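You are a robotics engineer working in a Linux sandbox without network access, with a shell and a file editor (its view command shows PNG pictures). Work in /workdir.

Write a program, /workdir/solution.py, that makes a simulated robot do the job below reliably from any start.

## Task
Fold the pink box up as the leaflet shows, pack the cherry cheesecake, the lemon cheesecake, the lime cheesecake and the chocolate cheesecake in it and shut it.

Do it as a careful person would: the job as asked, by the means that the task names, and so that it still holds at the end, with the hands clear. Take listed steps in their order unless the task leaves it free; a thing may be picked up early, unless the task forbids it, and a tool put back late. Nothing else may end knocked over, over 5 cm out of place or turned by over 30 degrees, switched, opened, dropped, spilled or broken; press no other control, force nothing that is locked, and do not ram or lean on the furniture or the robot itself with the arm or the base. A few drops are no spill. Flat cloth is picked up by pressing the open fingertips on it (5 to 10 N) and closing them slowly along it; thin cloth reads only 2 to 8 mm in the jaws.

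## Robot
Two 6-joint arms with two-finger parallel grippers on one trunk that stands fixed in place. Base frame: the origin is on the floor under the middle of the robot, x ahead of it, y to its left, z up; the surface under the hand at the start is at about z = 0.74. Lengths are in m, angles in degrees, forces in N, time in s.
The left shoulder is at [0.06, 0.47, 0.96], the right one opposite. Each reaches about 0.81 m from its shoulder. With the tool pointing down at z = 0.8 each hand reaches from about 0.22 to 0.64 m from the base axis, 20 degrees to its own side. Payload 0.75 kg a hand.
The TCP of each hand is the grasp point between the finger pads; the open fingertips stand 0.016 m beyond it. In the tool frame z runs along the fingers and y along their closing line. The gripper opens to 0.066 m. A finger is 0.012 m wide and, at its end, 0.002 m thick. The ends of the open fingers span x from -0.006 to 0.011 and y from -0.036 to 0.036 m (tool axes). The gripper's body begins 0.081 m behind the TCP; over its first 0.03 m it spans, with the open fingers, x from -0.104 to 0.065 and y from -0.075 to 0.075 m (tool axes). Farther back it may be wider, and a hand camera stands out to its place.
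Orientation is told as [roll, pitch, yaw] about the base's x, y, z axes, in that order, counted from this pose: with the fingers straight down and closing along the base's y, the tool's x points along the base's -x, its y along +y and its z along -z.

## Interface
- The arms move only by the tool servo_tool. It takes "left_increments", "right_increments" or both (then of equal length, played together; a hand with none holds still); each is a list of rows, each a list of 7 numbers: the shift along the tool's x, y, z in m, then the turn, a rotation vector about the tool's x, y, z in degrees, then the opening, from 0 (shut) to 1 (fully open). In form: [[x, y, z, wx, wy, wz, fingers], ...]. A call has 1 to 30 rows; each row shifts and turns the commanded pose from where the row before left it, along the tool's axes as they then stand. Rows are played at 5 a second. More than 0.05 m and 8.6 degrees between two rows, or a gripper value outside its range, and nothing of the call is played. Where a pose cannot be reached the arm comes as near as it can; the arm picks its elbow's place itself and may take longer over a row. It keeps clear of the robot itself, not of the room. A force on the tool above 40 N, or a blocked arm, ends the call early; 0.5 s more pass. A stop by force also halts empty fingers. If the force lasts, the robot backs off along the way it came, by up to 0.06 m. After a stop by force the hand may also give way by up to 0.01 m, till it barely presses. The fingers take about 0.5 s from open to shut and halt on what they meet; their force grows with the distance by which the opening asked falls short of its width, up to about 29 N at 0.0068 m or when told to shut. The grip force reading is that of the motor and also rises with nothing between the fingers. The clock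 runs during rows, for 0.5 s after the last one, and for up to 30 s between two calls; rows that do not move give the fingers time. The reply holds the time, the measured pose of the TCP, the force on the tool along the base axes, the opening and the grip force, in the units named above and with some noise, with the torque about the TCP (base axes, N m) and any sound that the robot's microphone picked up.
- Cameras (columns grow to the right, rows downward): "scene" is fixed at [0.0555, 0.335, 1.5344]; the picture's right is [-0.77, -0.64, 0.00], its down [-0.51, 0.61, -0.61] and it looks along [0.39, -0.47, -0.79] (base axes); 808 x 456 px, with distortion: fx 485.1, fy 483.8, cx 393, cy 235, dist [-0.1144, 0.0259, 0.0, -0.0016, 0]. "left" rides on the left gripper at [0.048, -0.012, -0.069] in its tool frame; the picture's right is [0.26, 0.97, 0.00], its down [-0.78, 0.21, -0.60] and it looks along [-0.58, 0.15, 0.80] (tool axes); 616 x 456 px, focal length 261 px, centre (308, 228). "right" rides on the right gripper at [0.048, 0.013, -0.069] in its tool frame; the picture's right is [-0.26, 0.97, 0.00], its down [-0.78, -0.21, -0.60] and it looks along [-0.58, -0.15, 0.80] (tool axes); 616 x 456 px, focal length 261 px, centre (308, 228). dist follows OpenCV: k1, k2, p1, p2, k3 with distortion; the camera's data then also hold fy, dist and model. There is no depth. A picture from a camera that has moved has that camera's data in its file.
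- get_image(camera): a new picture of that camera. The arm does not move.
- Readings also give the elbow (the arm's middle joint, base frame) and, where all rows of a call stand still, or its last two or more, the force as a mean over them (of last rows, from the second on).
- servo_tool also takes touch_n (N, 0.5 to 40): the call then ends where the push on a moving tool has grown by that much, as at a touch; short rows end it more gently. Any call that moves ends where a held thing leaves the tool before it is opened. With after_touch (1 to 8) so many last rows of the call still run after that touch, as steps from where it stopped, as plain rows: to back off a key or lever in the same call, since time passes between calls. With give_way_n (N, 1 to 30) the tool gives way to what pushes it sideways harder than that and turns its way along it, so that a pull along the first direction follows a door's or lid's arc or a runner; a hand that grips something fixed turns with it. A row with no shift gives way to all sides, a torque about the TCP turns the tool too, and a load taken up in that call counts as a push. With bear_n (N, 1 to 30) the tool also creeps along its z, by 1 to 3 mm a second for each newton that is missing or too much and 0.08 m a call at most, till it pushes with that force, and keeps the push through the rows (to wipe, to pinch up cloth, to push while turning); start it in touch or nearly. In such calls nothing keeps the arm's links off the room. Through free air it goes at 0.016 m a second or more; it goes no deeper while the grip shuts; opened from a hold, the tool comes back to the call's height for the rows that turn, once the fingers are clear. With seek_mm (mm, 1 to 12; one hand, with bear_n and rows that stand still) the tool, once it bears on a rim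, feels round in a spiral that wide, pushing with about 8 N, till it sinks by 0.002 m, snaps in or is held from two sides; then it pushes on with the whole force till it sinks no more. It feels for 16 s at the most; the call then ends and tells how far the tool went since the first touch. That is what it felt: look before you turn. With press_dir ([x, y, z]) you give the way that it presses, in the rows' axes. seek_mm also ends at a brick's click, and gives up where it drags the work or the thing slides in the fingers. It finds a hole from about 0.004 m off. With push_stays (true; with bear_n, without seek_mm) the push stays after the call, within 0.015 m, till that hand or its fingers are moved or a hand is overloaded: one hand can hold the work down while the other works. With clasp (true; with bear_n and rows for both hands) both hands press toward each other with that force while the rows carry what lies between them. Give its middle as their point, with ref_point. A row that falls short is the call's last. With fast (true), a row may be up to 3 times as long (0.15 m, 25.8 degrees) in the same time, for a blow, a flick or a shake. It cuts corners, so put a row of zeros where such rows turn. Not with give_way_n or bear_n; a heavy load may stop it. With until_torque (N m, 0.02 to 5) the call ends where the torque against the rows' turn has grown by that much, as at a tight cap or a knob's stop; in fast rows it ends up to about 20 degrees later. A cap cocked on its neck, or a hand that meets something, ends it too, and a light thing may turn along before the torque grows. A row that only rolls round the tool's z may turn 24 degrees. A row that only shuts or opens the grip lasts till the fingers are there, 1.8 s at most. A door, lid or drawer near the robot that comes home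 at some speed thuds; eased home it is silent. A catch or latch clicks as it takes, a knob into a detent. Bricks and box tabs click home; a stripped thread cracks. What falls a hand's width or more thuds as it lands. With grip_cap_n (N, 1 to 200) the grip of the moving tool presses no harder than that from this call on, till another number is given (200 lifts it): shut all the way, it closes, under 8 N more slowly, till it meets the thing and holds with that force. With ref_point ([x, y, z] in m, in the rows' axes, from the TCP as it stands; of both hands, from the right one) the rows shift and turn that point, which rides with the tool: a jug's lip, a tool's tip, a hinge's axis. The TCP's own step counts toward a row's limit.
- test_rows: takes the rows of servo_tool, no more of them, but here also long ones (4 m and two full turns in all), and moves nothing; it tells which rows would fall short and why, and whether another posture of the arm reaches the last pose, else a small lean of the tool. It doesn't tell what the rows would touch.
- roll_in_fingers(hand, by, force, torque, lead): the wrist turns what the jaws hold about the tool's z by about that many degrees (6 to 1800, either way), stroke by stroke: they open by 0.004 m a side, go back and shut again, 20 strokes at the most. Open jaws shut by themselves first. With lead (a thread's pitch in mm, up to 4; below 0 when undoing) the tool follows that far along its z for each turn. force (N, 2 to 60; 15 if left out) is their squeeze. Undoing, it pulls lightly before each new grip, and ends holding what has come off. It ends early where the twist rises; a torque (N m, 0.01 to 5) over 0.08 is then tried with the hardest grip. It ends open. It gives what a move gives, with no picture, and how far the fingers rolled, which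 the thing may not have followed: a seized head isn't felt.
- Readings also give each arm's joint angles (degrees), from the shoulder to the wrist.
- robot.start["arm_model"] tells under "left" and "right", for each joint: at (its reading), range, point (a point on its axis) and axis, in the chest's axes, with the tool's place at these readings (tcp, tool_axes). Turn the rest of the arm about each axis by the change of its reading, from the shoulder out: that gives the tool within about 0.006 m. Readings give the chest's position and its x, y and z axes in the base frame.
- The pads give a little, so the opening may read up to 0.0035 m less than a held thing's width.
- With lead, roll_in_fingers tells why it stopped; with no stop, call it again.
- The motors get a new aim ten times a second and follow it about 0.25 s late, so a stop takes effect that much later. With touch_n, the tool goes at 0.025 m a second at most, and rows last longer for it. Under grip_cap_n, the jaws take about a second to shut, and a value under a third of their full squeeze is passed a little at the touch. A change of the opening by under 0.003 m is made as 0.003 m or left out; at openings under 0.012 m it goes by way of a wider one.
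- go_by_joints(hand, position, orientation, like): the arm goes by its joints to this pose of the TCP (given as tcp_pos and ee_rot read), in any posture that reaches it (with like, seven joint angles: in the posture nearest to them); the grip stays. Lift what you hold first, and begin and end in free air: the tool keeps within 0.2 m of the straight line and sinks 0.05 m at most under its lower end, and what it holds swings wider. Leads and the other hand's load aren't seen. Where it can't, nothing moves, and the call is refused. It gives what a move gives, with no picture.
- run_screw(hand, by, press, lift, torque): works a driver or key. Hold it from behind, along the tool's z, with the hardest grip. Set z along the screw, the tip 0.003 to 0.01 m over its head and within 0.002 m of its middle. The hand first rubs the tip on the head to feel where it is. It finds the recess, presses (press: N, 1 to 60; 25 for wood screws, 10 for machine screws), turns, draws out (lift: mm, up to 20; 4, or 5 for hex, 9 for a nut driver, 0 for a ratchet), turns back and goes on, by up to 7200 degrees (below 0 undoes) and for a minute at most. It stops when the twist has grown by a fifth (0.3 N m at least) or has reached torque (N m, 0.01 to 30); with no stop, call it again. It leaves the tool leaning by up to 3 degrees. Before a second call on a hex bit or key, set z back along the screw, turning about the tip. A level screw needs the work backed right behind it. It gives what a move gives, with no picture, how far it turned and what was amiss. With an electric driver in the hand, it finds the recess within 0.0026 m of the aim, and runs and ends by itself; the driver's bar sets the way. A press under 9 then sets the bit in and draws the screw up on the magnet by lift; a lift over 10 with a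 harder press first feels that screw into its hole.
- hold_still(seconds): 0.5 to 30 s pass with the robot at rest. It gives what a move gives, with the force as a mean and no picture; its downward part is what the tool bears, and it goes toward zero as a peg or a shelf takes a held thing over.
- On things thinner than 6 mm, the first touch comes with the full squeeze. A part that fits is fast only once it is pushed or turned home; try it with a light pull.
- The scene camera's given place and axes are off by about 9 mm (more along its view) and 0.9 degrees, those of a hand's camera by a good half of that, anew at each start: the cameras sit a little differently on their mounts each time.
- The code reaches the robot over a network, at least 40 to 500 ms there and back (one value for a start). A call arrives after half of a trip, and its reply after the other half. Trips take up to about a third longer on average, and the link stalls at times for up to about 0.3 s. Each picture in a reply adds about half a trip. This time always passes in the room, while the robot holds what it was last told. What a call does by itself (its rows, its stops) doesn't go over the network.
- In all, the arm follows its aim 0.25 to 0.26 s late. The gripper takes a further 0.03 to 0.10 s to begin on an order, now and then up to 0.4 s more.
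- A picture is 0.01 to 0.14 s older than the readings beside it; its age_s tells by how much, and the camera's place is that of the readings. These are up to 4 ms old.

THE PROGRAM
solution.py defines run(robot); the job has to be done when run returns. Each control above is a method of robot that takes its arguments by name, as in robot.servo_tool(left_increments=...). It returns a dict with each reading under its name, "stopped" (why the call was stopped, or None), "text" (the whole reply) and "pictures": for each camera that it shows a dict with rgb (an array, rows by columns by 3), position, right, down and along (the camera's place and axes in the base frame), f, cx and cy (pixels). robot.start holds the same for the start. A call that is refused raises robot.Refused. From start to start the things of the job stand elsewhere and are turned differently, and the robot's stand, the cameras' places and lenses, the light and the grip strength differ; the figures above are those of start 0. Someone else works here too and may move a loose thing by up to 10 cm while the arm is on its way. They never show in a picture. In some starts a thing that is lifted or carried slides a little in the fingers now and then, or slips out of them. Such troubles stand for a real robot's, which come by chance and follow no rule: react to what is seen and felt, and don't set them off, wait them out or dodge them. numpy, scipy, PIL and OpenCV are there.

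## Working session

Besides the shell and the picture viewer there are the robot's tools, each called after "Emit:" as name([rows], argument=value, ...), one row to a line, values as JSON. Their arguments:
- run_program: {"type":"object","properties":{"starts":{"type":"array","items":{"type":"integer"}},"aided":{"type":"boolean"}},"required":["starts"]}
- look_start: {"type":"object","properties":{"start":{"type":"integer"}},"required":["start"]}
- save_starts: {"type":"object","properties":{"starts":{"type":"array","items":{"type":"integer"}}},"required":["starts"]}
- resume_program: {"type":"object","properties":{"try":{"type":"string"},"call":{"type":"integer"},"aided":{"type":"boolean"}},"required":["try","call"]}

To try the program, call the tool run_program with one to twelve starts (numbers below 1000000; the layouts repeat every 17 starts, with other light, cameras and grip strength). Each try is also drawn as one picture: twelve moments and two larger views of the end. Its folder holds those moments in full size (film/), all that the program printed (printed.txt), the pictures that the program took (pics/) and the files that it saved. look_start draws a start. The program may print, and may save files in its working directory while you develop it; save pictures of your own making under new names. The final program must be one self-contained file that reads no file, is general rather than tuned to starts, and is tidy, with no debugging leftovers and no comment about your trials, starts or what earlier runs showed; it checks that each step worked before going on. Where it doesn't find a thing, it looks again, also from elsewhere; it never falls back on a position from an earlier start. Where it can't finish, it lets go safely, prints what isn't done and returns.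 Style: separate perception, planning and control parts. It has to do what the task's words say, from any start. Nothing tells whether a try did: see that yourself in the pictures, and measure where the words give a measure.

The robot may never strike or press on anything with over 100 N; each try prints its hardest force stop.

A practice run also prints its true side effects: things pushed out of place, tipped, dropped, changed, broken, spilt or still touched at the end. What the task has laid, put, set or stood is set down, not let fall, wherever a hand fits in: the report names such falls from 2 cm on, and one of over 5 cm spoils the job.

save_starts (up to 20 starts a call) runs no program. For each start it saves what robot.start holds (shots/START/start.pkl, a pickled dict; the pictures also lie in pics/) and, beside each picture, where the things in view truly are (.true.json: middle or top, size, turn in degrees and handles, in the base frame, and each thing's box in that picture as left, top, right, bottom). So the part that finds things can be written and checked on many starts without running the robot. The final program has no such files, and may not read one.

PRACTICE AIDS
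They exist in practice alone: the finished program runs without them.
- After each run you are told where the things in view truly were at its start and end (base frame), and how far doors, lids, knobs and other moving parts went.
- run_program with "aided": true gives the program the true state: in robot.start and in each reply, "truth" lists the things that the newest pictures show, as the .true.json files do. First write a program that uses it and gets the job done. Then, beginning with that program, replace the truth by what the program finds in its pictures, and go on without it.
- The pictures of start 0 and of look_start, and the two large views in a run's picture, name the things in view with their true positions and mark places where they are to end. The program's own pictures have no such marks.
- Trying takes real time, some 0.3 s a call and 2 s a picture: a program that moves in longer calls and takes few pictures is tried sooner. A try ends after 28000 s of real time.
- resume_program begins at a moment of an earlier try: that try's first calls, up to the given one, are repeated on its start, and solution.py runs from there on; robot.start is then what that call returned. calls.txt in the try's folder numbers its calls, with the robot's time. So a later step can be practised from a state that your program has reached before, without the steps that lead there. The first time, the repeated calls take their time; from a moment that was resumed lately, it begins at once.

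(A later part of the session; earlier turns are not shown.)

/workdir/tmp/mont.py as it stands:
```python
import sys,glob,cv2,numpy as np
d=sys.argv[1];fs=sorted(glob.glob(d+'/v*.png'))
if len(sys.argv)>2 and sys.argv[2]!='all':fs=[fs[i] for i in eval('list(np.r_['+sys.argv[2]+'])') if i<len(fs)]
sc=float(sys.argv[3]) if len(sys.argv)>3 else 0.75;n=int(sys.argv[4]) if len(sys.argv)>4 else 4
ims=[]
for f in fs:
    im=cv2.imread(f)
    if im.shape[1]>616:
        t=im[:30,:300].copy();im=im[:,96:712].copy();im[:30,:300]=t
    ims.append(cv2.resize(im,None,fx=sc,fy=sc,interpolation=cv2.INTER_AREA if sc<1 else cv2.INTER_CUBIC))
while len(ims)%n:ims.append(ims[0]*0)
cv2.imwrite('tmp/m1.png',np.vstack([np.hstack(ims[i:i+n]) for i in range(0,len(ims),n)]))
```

```bash
cd /workdir; ls; wc -l src/*.py; cat src/base.py; cat src/boxmodel.py
```

```text
o.sh
pics
runs
shots
solution.py
src
start0
tmp
   38 src/base.py
  144 src/boxmodel.py
  227 src/core.py
   46 src/dev.py
   25 src/exp1.py
  480 total
import numpy as np, pickle, cv2, os, time
from scipy.spatial.transform import Rotation as Rot
DOWN=np.diag([-1.,1.,-1.])
def rot(v): return Rot.from_rotvec(v).as_matrix()
def rotvec(R): return Rot.from_matrix(R).as_rotvec()
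def rpy2R(rpy): return Rot.from_euler('xyz',rpy,degrees=True).as_matrix()@DOWN
def pose(R=np.eye(3),p=(0,0,0)):
    T=np.eye(4);T[:3,:3]=R;T[:3,3]=p;return T
def inv(T): return pose(T[:3,:3].T,-T[:3,:3].T@T[:3,3])
def read_pose(r,h): return pose(rpy2R(r[h+'_ee_rot']),r[h+'_tcp_pos'])
def cam_pose(c):
    R=np.array([c['right'],c['down'],c['along']]).T
    u,_,v=np.linalg.svd(R); return pose(u@v,c['position'])
class Kin:
    J=[0,1,3,4,5,6]
    def __init__(s,st,h):
        m=st['arm_model'][h];C=pose(np.array(st['chest axes']).T,st['chest position'])
        C=pose(np.eye(3),[0,0,0.96])
        s.q0=np.radians(m['at'])[s.J];s.lim=np.radians(m['range'])[s.J]
        s.pt=np.array(m['point'])[s.J]+C[:3,3];s.ax=np.array(m['axis'])[s.J];s.ax/=np.linalg.norm(s.ax,axis=1)[:,None]
        u,_,v=np.linalg.svd(np.array(m['tool_axes']).T)
        s.T0=C@pose(u@v,m['tcp'])
    def fk(s,q,jac=False):
        T=np.eye(4);A=[];P=[]
        for a,p,d in zip(s.ax,s.pt,q-s.q0):
            A.append(T[:3,:3]@a);P.append(T[:3,:3]@p+T[:3,3]);R=cv2.Rodrigues(a*d)[0];T=T@pose(R,p-R@p)
        T=T@s.T0
        if not jac:return T
        A=np.array(A);P=np.array(P)
        return T,np.vstack([np.cross(A,T[:3,3]-P).T,A.T]),P
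    def ik(s,T,q):
        q=q.copy()
        for _ in range(60):
            F,J,_p=s.fk(q,True);e=np.r_[T[:3,3]-F[:3,3],cv2.Rodrigues(T[:3,:3]@F[:3,:3].T)[0].ravel()]
            if np.abs(e).max()<1e-6:break
            d=np.linalg.solve(J.T@J+1e-6*np.eye(6),J.T@e);q+=d*min(1,0.3/np.abs(d).max())
            q=np.clip(q,s.lim[:,0],s.lim[:,1])
        return q,np.abs(e).max()
from base import *
CARD=0.003
def _mirror(half): return half+[(-x,y) for x,y in half[::-1]]
def _panels():
    """name -> (parent, hinge point, hinge axis, convex pieces), flat, in mm"""
    P={'base':(None,(0,0),(0,0,0),[_mirror([(81.5,-79),(81.5,79)])]),
       'front':('base',(0,-79),(-1,0,0),[_mirror([(83,-128.3),(83,-79)])]),
       'top':('front',(0,-128.3),(-1,0,0),[_mirror([(79.5,-134.8),(79.5,-128.3)])]),
       'inner':('top',(0,-134.8),(-1,0,0),[_mirror([(76.5,-182.5),(79.5,-134.8)])]+
                [[(s*29,-182.5),(s*30,-185.7),(s*60,-185.7),(s*61,-182.5)] for s in(1,-1)]),
       'back':('base',(0,79),(1,0,0),[_mirror([(81.5,79),(81.5,128.3)])]),
       'lid':('back',(0,128.3),(1,0,0),[_mirror([(77.1,128.3),(77.1,276.2)])]),
       'flap':('lid',(0,276.2),(1,0,0),[_mirror([(72,276.2),(60.5,317)])])}
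    for s,n in((1,'R'),(-1,'L')):
        f=lambda q:[[(s*x,y) for x,y in q]]
        P['side'+n]=('base',(s*81.5,0),(0,-s,0),f([(81.5,-75.75),(130.7,-75.75),(130.7,75.75),(81.5,75.75)]))
        P['fear'+n]=('side'+n,(0,-75.75),(-1,0,0),f([(85,-75.75),(85,-135.5),(119,-135.5),(129,-116),(129,-75.75)]))
        P['bear'+n]=('side'+n,(0,75.75),(1,0,0),f([(85,75.75),(129,75.75),(129,114),(119,133),(85,133)]))
        P['wing'+n]=('lid',(s*77.1,0),(0,-s,0),f([(77.1,135.5),(85,137),(92,142),(103,154),(117.5,181),(117.5,254),(77.1,269.5)]))
    return P
PANELS=_panels();NAMES=list(PANELS);IDX={n:i for i,n in enumerate(NAMES)}
SLOTS=[[(s*26.5,-75),(s*63,-75),(s*63,-70),(s*26.5,-70)] for s in(1,-1)]
def _ccw(q):
    q=np.array(q,float)/1000
    return q if np.sum(q[:,0]*np.roll(q[:,1],-1)-q[:,1]*np.roll(q[:,0],-1))>0 else q[::-1]
def _chain(n): return [] if PANELS[n][0] is None else _chain(PANELS[n][0])+[IDX[n]]
MOVES=np.array([[j in _chain(n) for j in range(len(NAMES))] for n in NAMES],float)
def build():
    global PIECES,EDGE
    PIECES=[];rows=[]
    for i,n in enumerate(NAMES):
        for q,hole in [(q,False) for q in PANELS[n][3]]+[(q,True) for q in SLOTS if n=='base']:
            q=_ccw(q);d=np.roll(q,-1,0)-q;L=np.linalg.norm(d,axis=1);d/=L[:,None];out=np.c_[d[:,1],-d[:,0],0*L]
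            if not hole:
                PIECES.append((i,np.vstack([out,[0,0,1],[0,0,-1]]),np.r_[np.sum(out[:,:2]*q,1),CARD,0],q))
            for a,e,l,o in zip(q,d,L,out):
                k=max(1,int(l/0.004))
                for t in (np.arange(k)+.5)/k*l:
                    for z,f in((0,-1),(CARD,1)): rows.append([i,*(a+e*t),z,*e,0,*(-o if hole else o),f,hole])
    EDGE=np.array(rows)
build()
def frames(ang):
    """pose of every panel (flat coordinates -> box frame); ang in radians, ordered as NAMES"""
    F=[np.eye(4)];H=[(np.zeros(3),np.zeros(3))]
    for n,a in zip(NAMES[1:],ang[1:]):
        par,p,ax,_=PANELS[n];p=np.array([p[0]/1000,p[1]/1000,CARD/2]);ax=np.array(ax,float)
        R=cv2.Rodrigues(ax*a)[0];G=F[IDX[par]]
        F.append(G@pose(R,p-R@p));H.append((G[:3,:3]@p+G[:3,3],G[:3,:3]@ax))
    return np.array(F),np.array(H)
def angles(**deg):
    a=np.zeros(len(NAMES))
    for k,v in deg.items():a[IDX[k]]=np.radians(v)
    return a
def cast(F,eye,dirs):
    """depth factor and panel of the first hit of each ray (inf, -1 for none)"""
    best=np.full(len(dirs),np.inf);who=np.full(len(dirs),-1)
    for i,N,c,_ in PIECES:
        Nw=N@F[i,:3,:3].T;gap=c-Nw@(eye-F[i,:3,3]);den=dirs@Nw.T
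        den[np.abs(den)<1e-12]=1e-12;t=gap/den
        lo=np.where(den<0,t,0).max(1);hi=np.where(den>0,t,np.inf).min(1)
        hit=(lo<hi)&(lo<best);best[hit]=lo[hit];who[hit]=i
    return best,who
class Picture:
    def __init__(s,c):
        s.rgb=np.asarray(c['rgb'],np.float32);s.given=cam_pose(c);s.h,s.w=s.rgb.shape[:2]
        s.f=np.array([c['f'],c.get('fy',c['f'])]);s.c=np.array([c['cx'],c['cy']])-0.5
        s.dist=np.array(c['dist'],float) if c.get('dist') is not None else None
        s.soft=cv2.GaussianBlur(s.rgb,(0,0),0.7)
        b=cv2.GaussianBlur(s.rgb,(0,0),1.0);L=np.log(b+4)
        s.pink=L[...,0]+L[...,2]-2*L[...,1];s.lum=b[...,0]
    def pixel(s,X):
        x=X[...,:2]/np.maximum(X[...,2:],1e-3)
        if s.dist is not None:
            k1,k2,p1,p2,k3=s.dist;r=np.minimum(np.sum(x*x,-1),2.0);a,b=x[...,0],x[...,1]
            x=x*(1+k1*r+k2*r*r+k3*r**3)[...,None]+np.stack([2*p1*a*b+p2*(r+2*a*a),p1*(r+2*b*b)+2*p2*a*b],-1)
        return x*s.f+s.c
    def ray(s,uv):
        x=(np.asarray(uv,float)-s.c)/s.f
        if s.dist is not None: x=cv2.undistortPoints(x.reshape(-1,1,2),np.eye(3),s.dist).reshape(x.shape)
        return np.concatenate([x,np.ones(x.shape[:-1]+(1,))],-1)
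    def at(s,img,uv):
        m=uv.reshape(len(uv),-1,2).astype(np.float32)
        o=cv2.remap(img,m[...,0],m[...,1],cv2.INTER_LINEAR,borderMode=cv2.BORDER_REPLICATE)
        return o.reshape(uv.shape[:-1]+img.shape[2:])
    def inside(s,uv,m=2): return (uv[...,0]>m)&(uv[...,1]>m)&(uv[...,0]<s.w-1-m)&(uv[...,1]<s.h-1-m)
def contours(pic,C,ang):
    """visible outline points of the card as seen by a camera at C (box frame)"""
    F,H=frames(ang);k=EDGE[:,0].astype(int);R=F[k,:3,:3];eye=C[:3,3]
    X=np.einsum('nij,nj->ni',R,EDGE[:,1:4])+F[k,:3,3];E=np.einsum('nij,nj->ni',R,EDGE[:,4:7])
    O=np.einsum('nij,nj->ni',R,EDGE[:,7:10]);N=R[:,:,2]*EDGE[:,10:11];V=eye-X
    keep=(np.sum(O*V,1)>0)!=(np.sum(N*V,1)>0)
    Xc=-V@C[:3,:3];uv=pic.pixel(Xc);keep&=(Xc[:,2]>0.03)&pic.inside(uv,4)&(np.abs(Xc[:,:2]).max(1)<1.3*Xc[:,2])
    X,E,O,N,V,k,Xc,uv,hole=(a[keep] for a in(X,E,O,N,V,k,Xc,uv,EDGE[:,11]>0))
    m=np.cross(V,E);m/=np.linalg.norm(m,axis=1)[:,None]+1e-12;m*=np.sign(np.sum(m*(O+N),1))[:,None]
    t=pic.pixel(Xc+1e-4*E@C[:3,:3])-uv;tl=np.linalg.norm(t,axis=1)+1e-12;n=np.c_[t[:,1],-t[:,0]]/tl[:,None]
    gain=np.sum(n*(pic.pixel(Xc+1e-4*m@C[:3,:3])-uv),1)/1e-4;n*=np.sign(gain)[:,None];gain=np.abs(gain)+1e-6
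    d=np.vstack([-V,-V+m*(1.0/gain)[:,None],-V+m*(3.0/gain)[:,None]]);dep,who=cast(F,eye,d);dep=dep.reshape(3,-1);who=who.reshape(3,-1)
    dist=np.linalg.norm(V,axis=1);clear=(1-dep[0])*dist<0.0007
    outer=(who[1]<0)&(who[2]<0)|hole&(who[2]==0)&(gain>900)
    step=~outer&~hole&((np.minimum(dep[1],dep[2])-1)*dist>0.006)&(who[1]>=0)&(who[2]>=0)
    ok=clear&(outer|step)&(tl*gain**-1/1e-4>0.25)
    return dict(X=X[ok],m=m[ok],n=n[ok],uv=uv[ok],gain=gain[ok],k=k[ok],outer=outer[ok],H=H,dist=dist[ok])
def search(pic,c,reach,level):
    """offset (px) of the picture's edge from each outline point, and its weight"""
    s=np.arange(-reach-3,reach+3.01,0.5);uv=c['uv'][:,None]+s[None,:,None]*c['n'][:,None]
    if not len(uv):return np.zeros(0),np.zeros(0)
    pk=pic.at(pic.pink,uv);lum=pic.at(pic.lum,uv);col=pic.at(pic.soft,uv);good=pic.inside(uv,1)&(lum>level[1])
    i=np.arange(6,len(s)-6);both=good[:,i-5]&good[:,i+5]&good[:,i]
    near=np.exp(-0.5*(s[i]/(reach*0.8))**2)
    drop=np.clip(pk[:,i-3]-pk[:,i+3],0,None)*(pk[:,i-5]>level[0])*(pk[:,i+5]<level[0]-0.08)*both
    g=np.log(lum+4);g2=np.log(col[...,0]+4);jump=np.abs(g2[:,i-2]-g2[:,i+2])*(pk[:,i-5]>level[0])*(pk[:,i+5]>level[0])*both
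    score=np.where(c['outer'][:,None],drop,jump);j=np.argmax(score*near,1);r=np.arange(len(j));best=score[r,j];j=j+6
    a,b=col[r,j-5],col[r,j+5];w=col[r[:,None],j[:,None]+np.arange(-5,6)]
    mix=np.einsum('nsc,nc->ns',w-b[:,None],a-b)/(np.sum((a-b)**2,1)[:,None]+1e-6)
    mix=np.clip(mix,0,1);off=s[j-5]+0.5*(mix.sum(1)-0.5)
    off=np.where(c['outer'],off,s[j])
    weight=np.where(c['outer'],best>0.12,0.5*(best>0.05))
    return off,weight
def levels(pic):
    """pinkness above which a pixel is card, and brightness below which it is the robot"""
    lit=pic.lum>0.3*np.percentile(pic.lum,90)
    v=pic.pink[lit];h,e=np.histogram(v,np.arange(0.2,0.56,0.02));peak=e[np.argmax(h)]+0.01
    card=lit&(np.abs(pic.pink-peak)<0.06)
    return peak-0.13,0.25*np.median(pic.lum[card]) if card.any() else 30
def refine(pic,C,ang,free=(),reaches=(12,8,5,3,2,2),prior=None):
    """camera pose in the box frame and fold angles that put the outline on the picture's edges"""
    C=C.copy();ang=ang.copy();level=levels(pic);fi=[IDX[n] for n in free];C0=C.copy();a0=ang.copy()
    W=np.diag(1/np.r_[[0.03]*3,[0.15]*3,[0.5]*len(fi)]**2)
    for reach in reaches:
        c=contours(pic,C,ang);off,w=search(pic,c,reach,level)
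        J=np.c_[-c['m'],-np.cross(c['X']-C[:3,3],c['m'])]
        for j in fi: J=np.c_[J,np.sum(np.cross(c['H'][j,1],c['X']-c['H'][j,0])*c['m'],1)*MOVES[c['k'],j]]
        J=J*c['gain'][:,None];d=np.zeros(J.shape[1]);now=np.r_[C[:3,3]-C0[:3,3],rotvec(C[:3,:3]@C0[:3,:3].T),(ang-a0)[fi]]
        for it in range(6):
            r=off-J@d;u=w/(1+(r/(reach/4*(2 if it==0 else 1)))**2)**2
            A=J.T@(J*u[:,None])+W;d=np.linalg.solve(A,J.T@(u*off)-W@now)
        C[:3,3]+=d[:3];C[:3,:3]=rot(d[3:6])@C[:3,:3];ang[fi]+=d[6:]
    r=off-J@d
    return C,ang,dict(c=c,r=r,w=w,n=int(np.sum((w>0)&(np.abs(r)<1))),of=len(r),rms=float(np.sqrt(np.mean(r[(w>0)&(np.abs(r)<1.5)]**2))),cov=np.linalg.inv(A))
def draw(pic,C,ang,z=2,fit=None):
    o=cv2.resize(np.clip(pic.rgb[...,::-1]*1.15,0,255).astype(np.uint8),None,fx=z,fy=z,interpolation=cv2.INTER_CUBIC)
    c=contours(pic,C,ang)
    for uv,ou in zip(c['uv'],c['outer']): cv2.circle(o,tuple(((uv+.5)*z-.5).round().astype(int)),1,(0,255,0) if ou else (255,255,0),-1)
    return o
```

```bash
cd /workdir; cat src/core.py; cat src/dev.py; cat o.sh; cat solution.py
```

```text
from boxmodel import *
HANDS=('left','right');TABLE=0.74;OPEN=0.066
TIP=np.array([0.0025,0,0.016])
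def unit(v): v=np.asarray(v,float);return v/np.linalg.norm(v)
def apply(T,p): return np.asarray(p,float)@T[:3,:3].T+T[:3,3]
def cuboid(x,y,z): return np.array([(a,b,c) for a in x for b in y for c in z],float)/1000
def hand_parts(h,width):
    """convex pieces of a gripper in its tool frame"""
    blade=np.vstack([cuboid((-2.4,7.4),(0,1.8),(16,)),cuboid((-24,29),(5,25),(-44,))])
    heel=np.vstack([cuboid((-24,29),(5,25),(-44,)),cuboid((-20,25),(5,34),(-80,))])
    P=[(p+[0,width/2,0])*[1,s,1] for s in(1,-1) for p in(blade,heel)];y=13 if h=='right' else -13
    return P+[cuboid((-24,28),(-75,75),(-81,-118)),cuboid((40,65),(y-11,y+11),(-66,-88)),cuboid((-108,-55),(-23,23),(-95,-150)),cuboid((-36,26),(-26,26),(-118,-215))]
class Arm:
    """kinematics by the readings, the commanded pose, and the joints' play"""
    def __init__(s,st,h):
        s.h=h;s.kin=Kin(st,h);s.cmd=read_pose(st,h);s.q=s.kin.q0.copy();s.grip=1.0;s.read(st)
        s.aim=s.q.copy();s.way=np.zeros(6);s.mount=inv(s.tcp)@cam_pose(st['pictures'][h])
        s.fr=np.radians(np.r_[np.zeros(6),0.17,1.1,0.47,0.15,0.25,0.18,0.5,3.0,1.7,0.25])
        s.frP=np.diag(np.radians(np.r_[[0.2]*3,[0.5]*3,0.05,0.25,0.12,0.05,0.08,0.05,0.2,1,0.5,0.2])**2);s.origin=s.cmd[:3,3].copy()
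    def read(s,r):
        h=s.h;s.tcp=read_pose(r,h);s.q=s.kin.ik(s.tcp,np.radians(r[h+'_joint angles'])[Kin.J])[0]
        s.width=r[h+'_grip_width'];s.force=np.array(r.get(h+'_mean force',r[h+'_force']));s.squeeze=r[h+'_grip_force']
    def play(s,q,way):
        """matrix that takes the friction figures to (reading - command) of each joint"""
        T,J,P=s.kin.fk(q,True);far=np.hypot(*(P[4]-P[1])[:2])-0.45;G=np.eye(6);G[:3,3:]=np.cross(np.eye(3),T[:3,3]-s.origin).T
        A=np.zeros((6,16));A[:,:6]=np.linalg.solve(J.T@J+1e-4*np.eye(6),J.T@G);A[:,6:12]=-np.diag(way)
        A[1,12:15]=1,far,-way[1]*far;A[2,15]=1
        return A
    def learn(s,moved):
        qc,err=s.kin.ik(s.cmd,s.q);use=(np.abs(s.way)>0.99)&(moved*s.way>np.radians(0.3))
        if err>1e-4 or not use.any():return
        A=s.play(s.q,s.way)[use];r=(s.q-qc)[use]-A@s.fr
        if np.abs(r).max()>np.radians(2.5):return
        s.frP[:6,:6]+=np.eye(6)*np.radians(0.01)**2
        K=s.frP@A.T@np.linalg.inv(A@s.frP@A.T+np.diag(np.radians([.1,.25,.3,.15,.2,.2])[use]**2))
        s.fr+=K@r;s.frP-=K@A@s.frP
SL={'left':0,'right':18};SC=36;BX=42;AN=47
class World:
    """one Kalman filter for the arms' errors, the cameras' mounts, the box's pose and its folds"""
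    WANDER=np.radians([0.25,0.25,0.3,0.45,0.45,0.4])
    def __init__(s,st,arms):
        s.arms=arms;n=AN+len(NAMES);s.x=np.zeros(n);s.x[BX+2]=TABLE
        hand=np.r_[np.radians([1.5,1.2,1.2,3,3,3]),s.WANDER,0.004,0.004,0.007,[0.006]*3]
        s.P=np.diag(np.r_[hand,hand,[0.01]*3,[0.012]*3,0.03,0.03,0.0005,0.15,1e-5,[1e-4]*len(NAMES)]**2)
        s.seen={h:arms[h].q.copy() for h in HANDS};s.scene=cam_pose(st['pictures']['scene'])
    @property
    def ang(s):return s.x[AN:]
    @property
    def box(s):return pose(rot([0,0,s.x[BX+3]]),s.x[BX:BX+3])
    def deg(s,n):return float(np.degrees(s.ang[IDX[n]]))
    def offset(s,h,q):
        i=SL[h];return s.x[i:i+6]+s.x[i+6:i+12]*s.keep(h,q)
    def keep(s,h,q):return np.exp(-np.linalg.norm(q-s.seen[h])/1.2)
    def tool(s,h):
        a=s.arms[h];return a.kin.fk(a.q+s.offset(h,a.q))
    def drift(s,h):
        q=s.arms[h].q;k=s.keep(h,q);i=slice(SL[h]+6,SL[h]+12)
        s.x[i]*=k;s.P[i]*=k;s.P[:,i]*=k;s.P[i,i]+=np.diag(s.WANDER**2*(1-k*k)+np.radians(0.03)**2);s.seen[h]=q.copy()
    def loosen(s,i,sigma,value=None):
        s.P[i,i]+=sigma**2
        if value is not None:
            s.P[i]=0;s.P[:,i]=0;s.P[i,i]=sigma**2;s.x[i]=value
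    def nudge(s,shift,turn):
        for i,v in((BX,shift),(BX+1,shift),(BX+3,turn)):s.loosen(i,v)
    def expect(s,n,deg,sigma):s.loosen(AN+IDX[n],np.radians(sigma),np.radians(deg))
    def camera(s,name,q=None):
        """true pose of a camera, and its change with the state"""
        J=np.zeros((6,len(s.x)))
        if name=='scene':T,i=s.scene,SC
        else:
            a=s.arms[name];k=SL[name];F,Jq,P=a.kin.fk(q+s.x[k:k+6]+s.x[k+6:k+12],True);T=F@a.mount;i=k+12
        C=T@pose(rot(s.x[i+3:i+6]),s.x[i:i+3]);J[:3,i:i+3]=T[:3,:3];J[3:,i+3:i+6]=T[:3,:3]
        if name!='scene':J[:,k:k+6]=J[:,k+6:k+12]=np.vstack([np.cross(Jq[3:].T,C[:3,3]-P).T,Jq[3:]])
        return C,J
    def shot(s,name,c):
        pic=Picture(c);pic.name=name;pic.q=None;pic.level=levels(pic)
        if name!='scene':
            a=s.arms[name];pic.q=a.kin.ik(pic.given@inv(a.mount),a.q)[0];s.drift(name)
        C,_=s.camera(name,pic.q);m=np.zeros((pic.h,pic.w),np.uint8)
        for h in HANDS:
            T=inv(C)@s.tool(h)
            for part in hand_parts(h,s.arms[h].width)[:2 if False else 8]:
                X=apply(T,part)
                if h==name and len(part)==8 and X[:,2].min()<0.012:continue
                if X[:,2].min()>0.005:cv2.fillConvexPoly(m,cv2.convexHull(np.clip(pic.pixel(X),-3000,3000).astype(np.int32)),1)
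        pic.robot=cv2.dilate(m,np.ones((5,5),np.uint8))>0;pic.lum=np.where(pic.robot&(pic.pink<pic.level[0]),0,pic.lum).astype(np.float32)
        return pic
    def solve(s,measure,reaches,noise):
        """iterated robust update; measure(reach) gives the Jacobian, the offsets and the weights"""
        x0=s.x.copy();W=np.linalg.inv(s.P)
        for reach in reaches:
            J,off,w=measure(reach);d=np.zeros(len(x0));sig=max(noise,reach/5)
            for it in range(6):
                r=off-J@d;u=w/(1+(r/(reach/4*(2 if it==0 else 1)))**2)**2/sig**2
                A=J.T@(J*u[:,None])+W;d=np.linalg.solve(A,J.T@(u*off)-W@(s.x-x0))
            s.x+=d
        s.P=np.linalg.inv(A);s.P=(s.P+s.P.T)/2
        return off-J@d,w
    def fit_box(s,pics,reaches=(12,8,5,3,2.5)):
        def one(pic,reach):
            C,Jc=s.camera(pic.name,pic.q);B=s.box;c=contours(pic,inv(B)@C,s.ang);off,w=search(pic,c,reach,pic.level)
            X=apply(B,c['X']);m=c['m']@B[:3,:3].T;J=-np.c_[m,np.cross(X-C[:3,3],m)]@Jc
            J[:,BX:BX+3]=m;J[:,BX+3]=np.cross(X-B[:3,3],m)[:,2]
            J[:,AN:]=np.einsum('njc,nc->nj',np.cross(c['H'][None,:,1],c['X'][:,None]-c['H'][None,:,0]),c['m'])*MOVES[c['k']]
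            pic.c_last=c;pic.open=pic.at(pic.lum,c['uv']+2*c['n'])>pic.level[1] if len(off) else w>0
            return J*c['gain'][:,None],off,w
        r,w=s.solve(lambda reach:[np.concatenate(a) for a in zip(*(one(p,reach) for p in pics))],reaches,1.2)
        hit=(w>0)&(np.abs(r)<1.2);k=np.concatenate([p.c_last['k'] for p in pics]);op=np.concatenate([p.open&p.c_last['outer'] for p in pics])
        s.support={n:(int(np.sum(hit&(k==i))),int(np.sum((op|hit)&(k==i)))) for i,n in enumerate(NAMES)}
        return int(np.sum(hit&op)),int(op.sum())
    def fit_fingers(s,pic):
        h=pic.name;a=s.arms[h];i=SL[h]+12;X=[];D=[];O=[];mm=lambda x,y,z,g:np.array([x,g*(a.width*500+y),z])/1000
        for g in(1,-1):
            for p,q,t,o in(((7.4,FT,16),FO,np.linspace(.08,.75,14),(1,0,0)),((FB,0,16),FI,np.linspace(.08,1.2,18),(-1,-g,0)),((7.4,0,16),(FB,0,16),np.linspace(.25,.8,6),(0,-g,.3))):
                p,q=mm(*p,g),mm(*q,g);X+=list(p+t[:,None]*(q-p));D+=[q-p]*len(t);O+=[o]*len(t)
        X,D,O=np.array(X),np.array(D),np.array(O,float);red=pic.soft[...,0].copy()
        def view(m,Y):return pic.pixel(apply(inv(a.mount@pose(rot(m[3:]),m[:3])),Y))
        def measure(reach):
            m=s.x[i:i+6];u=view(m,X);t=view(m,X+0.01*D)-u;n=np.c_[t[:,1],-t[:,0]];n/=np.linalg.norm(n,axis=1)[:,None]
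            n*=np.sign(np.sum(n*(view(m,X+1e-3*O)-u),1))[:,None]
            st=np.arange(-reach-3,reach+3.01,.5);l=pic.at(red,u[:,None]+st[None,:,None]*n[:,None]);k=np.arange(6,len(st)-6)
            sc=np.log((l[:,k+4]+10)/(l[:,k-4]+10))*(l[:,k+4]>60);j=sc.argmax(1);r=np.arange(len(j));ok=sc[r,j]>.45;j+=6
            lo,hi=l[r,j-6],l[r,j+6];mix=np.clip((l[r[:,None],j[:,None]+np.arange(-6,7)]-hi[:,None])/(lo-hi+1e-6)[:,None],0,1)
            J=np.zeros((len(X),len(s.x)));J[:,i:i+6]=np.array([np.sum((view(m+e,X)-u)*n,1)/1e-6 for e in np.eye(6)*1e-6]).T
            return J,st[j-6]+.5*(mix.sum(1)-.5),ok*1.0
        r,w=s.solve(measure,(45,30,20,12,6,3),0.6)
        return float(np.mean((w>0)&(np.abs(r)<0.8)))
    def silhouette(s,pic,C,F,k=4):
        m=np.zeros((pic.h//k,pic.w//k),np.uint8);T=inv(C)@F
        for i,_,_,q in PIECES:
            X=q@T[i,:3,:2].T+T[i,:3,3]+T[i,:3,2]*CARD/2
            if X[:,2].max()>0.03:cv2.fillConvexPoly(m,np.clip((pic.pixel(X)+.5)/k*8-4,-3e4,3e4).astype(np.int32),1,shift=3)
        return m
    def evidence(s,pic,k=4):
        e=np.where(pic.lum<pic.level[1],0,np.where(pic.pink>pic.level[0],1,-1)).astype(np.float32)
        return cv2.resize(e,(pic.w//k,pic.h//k),interpolation=cv2.INTER_AREA)
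    def find_box(s,pics,spread=(0.12,0.12,0.6)):
        """coarse search of the box's place by its silhouette"""
        F=frames(s.ang)[0];V=[(p,s.camera(p.name,p.q)[0],s.evidence(p)) for p in pics];rng=np.random.default_rng(0)
        score=lambda b:sum(float(np.sum(e*s.silhouette(p,inv(pose(rot([0,0,b[2]]),[b[0],b[1],TABLE]))@C,F))) for p,C,e in V)
        B=s.x[[BX,BX+1,BX+3]]+rng.uniform(-1,1,(200,3))*spread;B[0]=s.x[[BX,BX+1,BX+3]];S=np.array([score(b) for b in B]);sp=np.array(spread)/3
        for it in range(9):
            top=np.argsort(-S)[:8];N=B[top][rng.integers(0,8,50)]+rng.normal(size=(50,3))*sp;sp*=0.65
            B=np.vstack([B[top],N]);S=np.r_[S[top],[score(b) for b in N]]
        for i,v,sg in zip((BX,BX+1,BX+3),B[np.argmax(S)],(0.03,0.03,0.15)):s.loosen(i,sg,v)
        return S.max()
FT,FB,FO,FI=1.75,-2.43,(15.43,19.41,-24),(-16.77,3.91,-24)
class Rig:
    def __init__(s,robot,st):
        s.robot=robot;s.arms={h:Arm(st,h) for h in HANDS};s.w=World(st,s.arms);s.last=st
        s.goal={h:s.w.tool(h) for h in HANDS};s.calls=0;s.log=[]
    def take(s,r):
        s.last=r
        for a in s.arms.values():a.read(r)
        s.log.append({h:(a.q.copy(),a.cmd.copy(),a.force.copy(),r[h+'_wrist_torque'],a.way.copy(),a.fr.copy()) for h,a in s.arms.items()})
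        extra=[l for l in r['text'].split('\n') if not l.startswith(('left_','right_','chest','t:','left joints','right joints','truth','stops so far'))]
        if extra or r['stopped']:print('  !',r['t'],extra)
        if r['stopped']:
            for h in HANDS:s.resync(h)
    def resync(s,h):
        a=s.arms[h];a.cmd=a.tcp.copy();a.aim=a.q.copy();s.goal[h]=s.w.tool(h)
    def look(s,name):
        r=s.robot.get_image(camera=name);s.calls+=1;s.truth=r.get('truth')
        return s.w.shot(name,r['pictures'][name])
    def joints(s,h,T,q):
        q,err=s.arms[h].kin.ik(T,q+s.w.offset(h,q));return q-s.w.offset(h,q),err
    def path(s,h,keys,step,turn):
        """poses and openings, a row each, through the key poses"""
        A=s.goal[h];g0=s.arms[h].grip;out=[]
        for key in keys:
            B,g=key if isinstance(key,tuple) else (key,g0);g=g0 if g is None else g
            a,b=apply(A,TIP),apply(B,TIP);rv=rotvec(B[:3,:3]@A[:3,:3].T)
            n=int(np.ceil(max(np.linalg.norm(b-a)/step,np.degrees(np.linalg.norm(rv))/turn,abs(g-g0)*OPEN/max(step,0.004)/2,1e-6)))
            for t in np.arange(1,n+1)/n:
                R=rot(rv*t)@A[:3,:3];out.append((pose(R,a+(b-a)*t-R@TIP),g0+(g-g0)*t))
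            A,g0=B,g
        return out
    def rows(s,h,path):
        a=s.arms[h];rows=[]
        for T,g in path:
            q,err=s.joints(h,T,a.aim)
            if err>2e-3:raise RuntimeError(f'{h} cannot reach {T[:3,3].round(3)} {err:.3f}')
            a.way=np.clip(a.way+(q-a.aim)/np.radians(0.12),-1,1);a.aim=q
            C=a.kin.fk(q-a.play(q,a.way)@a.fr);D=inv(a.cmd)@C;v=rotvec(D[:3,:3])
            k=int(max(np.linalg.norm(D[:3,3])/0.049,np.degrees(np.linalg.norm(v))/8.5))+1
            for i in range(k):rows.append([float(x) for x in(*(rot(-v*i/k)@D[:3,3]/k),*np.degrees(v/k),np.clip(g,0,1))])
            a.cmd=C;a.grip=g;s.goal[h]=T
        return rows
    def move(s,step=0.03,turn=7,rest=1,free=True,opts={},**keys):
        q0={h:s.arms[h].q.copy() for h in keys};R={h:s.rows(h,s.path(h,k if isinstance(k,list) else [k],step,turn)) for h,k in keys.items()}
        n=max(map(len,R.values()))+rest
        for h in R:R[h]+=[[0.]*6+[float(s.arms[h].grip)]]*(n-len(R[h]))
        for i in range(0,n,30):
            s.take(s.robot.servo_tool(**{h+'_increments':R[h][i:i+30] for h in R},**opts));s.calls+=1
            if s.last['stopped']:return False
        if free:
            for h in R:s.arms[h].learn(s.arms[h].q-q0[h])
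        return True
    def error(s,h):return apply(s.w.tool(h),TIP)-apply(s.goal[h],TIP)
def grip_pose(tip,z,y,at=(0,0,0)):
    """tool pose with fingers along z, closing along y, and the point at (from between the tips) on tip"""
    z=unit(z);x=unit(np.cross(y,z));R=np.c_[x,np.cross(z,x),z];return pose(R,np.asarray(tip,float)-R@(TIP+at))
from scipy.spatial import ConvexHull
import functools
@functools.lru_cache(maxsize=200)
def hand_shape(h,mm):
    """points along a gripper's edges, which piece each is on, and the pieces' faces"""
    pts=[];who=[];faces=[]
    for i,p in enumerate(hand_parts(h,mm/1000)):
        H=ConvexHull(p);faces.append(np.unique(H.equations.round(6),axis=0))
        for a,b in {tuple(sorted(e)) for t in H.simplices for e in((t[0],t[1]),(t[1],t[2]),(t[0],t[2]))}:
            e=np.linspace(p[a],p[b],int(np.linalg.norm(p[a]-p[b])/(0.008 if i in(0,2) else 0.015))+2);pts.append(e);who+=[i]*len(e)
    pts,k=np.unique(np.vstack(pts).round(5),axis=0,return_index=True)
    return pts,np.array(who)[k],faces
def box_gap(X,lo,hi):
    d=np.maximum(np.array(lo)-X,X-np.array(hi));return np.linalg.norm(np.maximum(d,0),axis=1)+np.minimum(d.max(1),0)
def hand_gap(X,h,T,width):
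    Y=apply(inv(T),X);return np.min([(Y@f[:,:3].T+f[:,3]).max(1) for f in hand_shape(h,round(width*1000))[2]],0)
def card_gap(X,F):
    """distance of the points from each panel"""
    g=np.full((len(NAMES),len(X)),np.inf)
    for i,N,c,_ in PIECES:g[i]=np.minimum(g[i],(apply(inv(F[i]),X)@N.T-c).max(1))
    return g
def gaps(rig,h,T,width=None):
    a=rig.arms[h];pts,who,_=hand_shape(h,round((a.width if width is None else width)*1000));X=apply(T,pts);o='left' if h=='right' else 'right'
    body=(who!=0)&(who!=2);cg=card_gap(apply(inv(rig.w.box),X[body]),frames(rig.w.ang)[0]).min(1)
    return dict(table=round(1e3*(X[body,2].min()-TABLE)),plat=round(1e3*box_gap(X,(-.3,-.6,0),(0.18,.6,.833)).min()),other=round(1e3*hand_gap(X,o,rig.goal[o],rig.arms[o].width).min()),card=(round(1e3*cg.min()),NAMES[cg.argmin()]))
from core import *
import sys
np.set_printoptions(precision=1,suppress=True,linewidth=200)
SHORT={'pink box right side':'sideR','pink box left side':'sideL','pink box right back ear':'bearR','pink box left back ear':'bearL','pink box right front ear':'fearR','pink box left front ear':'fearL','pink box back wall':'back','pink box front wall':'front','pink box inner wall':'inner','pink box wall top':'top','pink box lid':'lid','pink box lid flap':'flap','pink box right lid wing':'wingR','pink box left lid wing':'wingL'}
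def truth(rig,tr=None):
    tr=tr or rig.truth or [];o={SHORT[t['name']]:t['now'] for t in tr if t['name'] in SHORT and abs(t['now'])>0.5}
    b=[t for t in tr if t['name']=='pink box']
    return (f"box {b[0]['centre']} {b[0]['yaw']} tilt {b[0]['tilt']} " if b else '')+str(o)
def est(rig):
    w=rig.w;return f"est {w.x[BX:BX+2].round(4).tolist()} {np.degrees(w.x[BX+3]):.1f} "+str({n:round(w.deg(n),1) for n in NAMES if abs(w.deg(n))>0.5})
def save(rig,name):
    r=rig.robot;rig.robot=None;pickle.dump(rig,open(f'{name}.pkl','wb'));rig.robot=r;print('saved',name,'call',rig.calls)
def load(robot,path):
    rig=pickle.load(open(path,'rb'));rig.robot=robot;return rig
class Tee:
    def __init__(s):s.f=open('out.txt','w')
    def write(s,t):s.f.write(t);s.f.flush()
    def flush(s):pass
if '/runs/' in os.getcwd():sys.stdout=Tee()
NPIC=[0]
def snap(rig,pic,tag=''):
    w=rig.w;C=inv(w.box)@w.camera(pic.name,pic.q)[0];o=draw(pic,C,w.ang,1)
    cv2.putText(o,f'{NPIC[0]} {tag}',(5,20),0,.6,(255,255,255),2);cv2.imwrite(f'v{NPIC[0]:02d}.png',o);NPIC[0]+=1
def see(rig,name,tag='',fit=True,reaches=(12,8,5,3,2.5)):
    p=rig.look(name);n=rig.w.fit_box([p],reaches) if fit else None;snap(rig,p,tag);print(NPIC[0]-1,tag,name,n,est(rig) if fit else '','| true',truth(rig));return p
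def tipb(rig,h,at=(0,0,0)):return apply(inv(rig.w.box),apply(rig.w.tool(h),TIP+at))*1e3
def show(rig,h,tag='',at=(0,0,0)):
    print('  ',tag,h,'tip',tipb(rig,h,at),'err',rig.error(h)@rig.w.box[:3,:3]*1e3,'F',rig.arms[h].force@rig.w.box[:3,:3],'w %.1f'%(rig.arms[h].width*1e3))
def B(rig,tip,z,y,at=(0,0,0)):return rig.w.box@grip_pose(np.array(tip)/1000,z,y,at)
sind=lambda a:np.sin(np.radians(a));cosd=lambda a:np.cos(np.radians(a))
def survey(robot):
    st=robot.start;rig=Rig(robot,st);w=rig.w
    w.x[BX:BX+2]=0.43,-0.18;w.x[BX+3]=np.pi
    P=[w.shot(n,st['pictures'][n]) for n in('right','scene')]
    print('fingers',w.fit_fingers(P[0]));w.find_box(P);print(est(rig))
    print(w.fit_box(P,(30,20,12,8,5,3,2.5)),est(rig));rig.goal={h:w.tool(h) for h in HANDS}
    return rig
def resume(robot,path):
    rig=load(robot,path)
    for a in rig.arms.values():a.read(robot.start)
    return rig
def jump(rig,h,T):
    """absolute move by joints; fixes the commanded pose"""
    a=rig.arms[h];q,err=rig.joints(h,T,a.q);q0=a.q.copy();a.fr[:6]=0;a.way=np.sign(q-q0);C=a.kin.fk(q-a.play(q,a.way)@a.fr)
    r=rig.robot.go_by_joints(hand=h,position=C[:3,3].tolist(),orientation=Rot.from_matrix(C[:3,:3]@DOWN).as_euler('xyz',degrees=True).tolist(),like=np.degrees(np.insert(q,2,0)).tolist())
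    rig.take(r);a.cmd=C;a.aim=q;a.way=np.sign(q-q0);a.fr[:6]=0;a.frP[:6]=0;a.frP[:,:6]=0;rig.goal[h]=T
#!/bin/bash
d=$(ls -d /workdir/runs/* | tail -1); cd /workdir; cut -c1-${W:-210} $d/out.txt; [ -n "$1" ] && python3 tmp/mont.py $d "$@"; true
import sys;sys.path.insert(0,'/workdir/src')
from dev import *
def run(robot):
    rig=survey(robot);w=rig.w
    zl=(0,sind(35),-cosd(35));yl=(-1,0,0)
    jump(rig,'left',B(rig,(0,-150,110),(0,sind(25),-cosd(25)),yl));jump(rig,'right',B(rig,(0,100,170),(0,0,-1),(1,0,0)))
    p=rig.look('left');w.fit_fingers(p);w.fit_box([p],(40,30,20,12,8,5,3,2.5));see(rig,'right',reaches=(20,12,8,5,3,2.5))
    rig.log=[]
    for h,y0,z,y,Z,amp in(('right',30,(0,0,-1),(1,0,0),(15,-1,-6,-11),22),('left',-105,zl,yl,(15,-12,-30),40)):
        w.nudge(0.02,0.1);see(rig,h,reaches=(40,30,20,12,8,5,3));rig.move(**{h:B(rig,(0,y0,30),z,y)});see(rig,h)
        for zz in Z:
            rig.move(**{h:B(rig,(0,y0,zz),z,y)},step=0.006,free=False)
            for a in range(0,361,30):
                rig.move(**{h:B(rig,(amp*cosd(a),y0+amp*0.8*sind(a),zz),z,y)},step=0.008,free=False,rest=2)
                if a%180==0:show(rig,h,f'{zz} {a}')
        rig.move(**{h:B(rig,(0,y0,0),z,y)},step=0.008,free=False);rig.move(**{h:B(rig,(0,y0,150),z,y)})
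    save(rig,'b')
```

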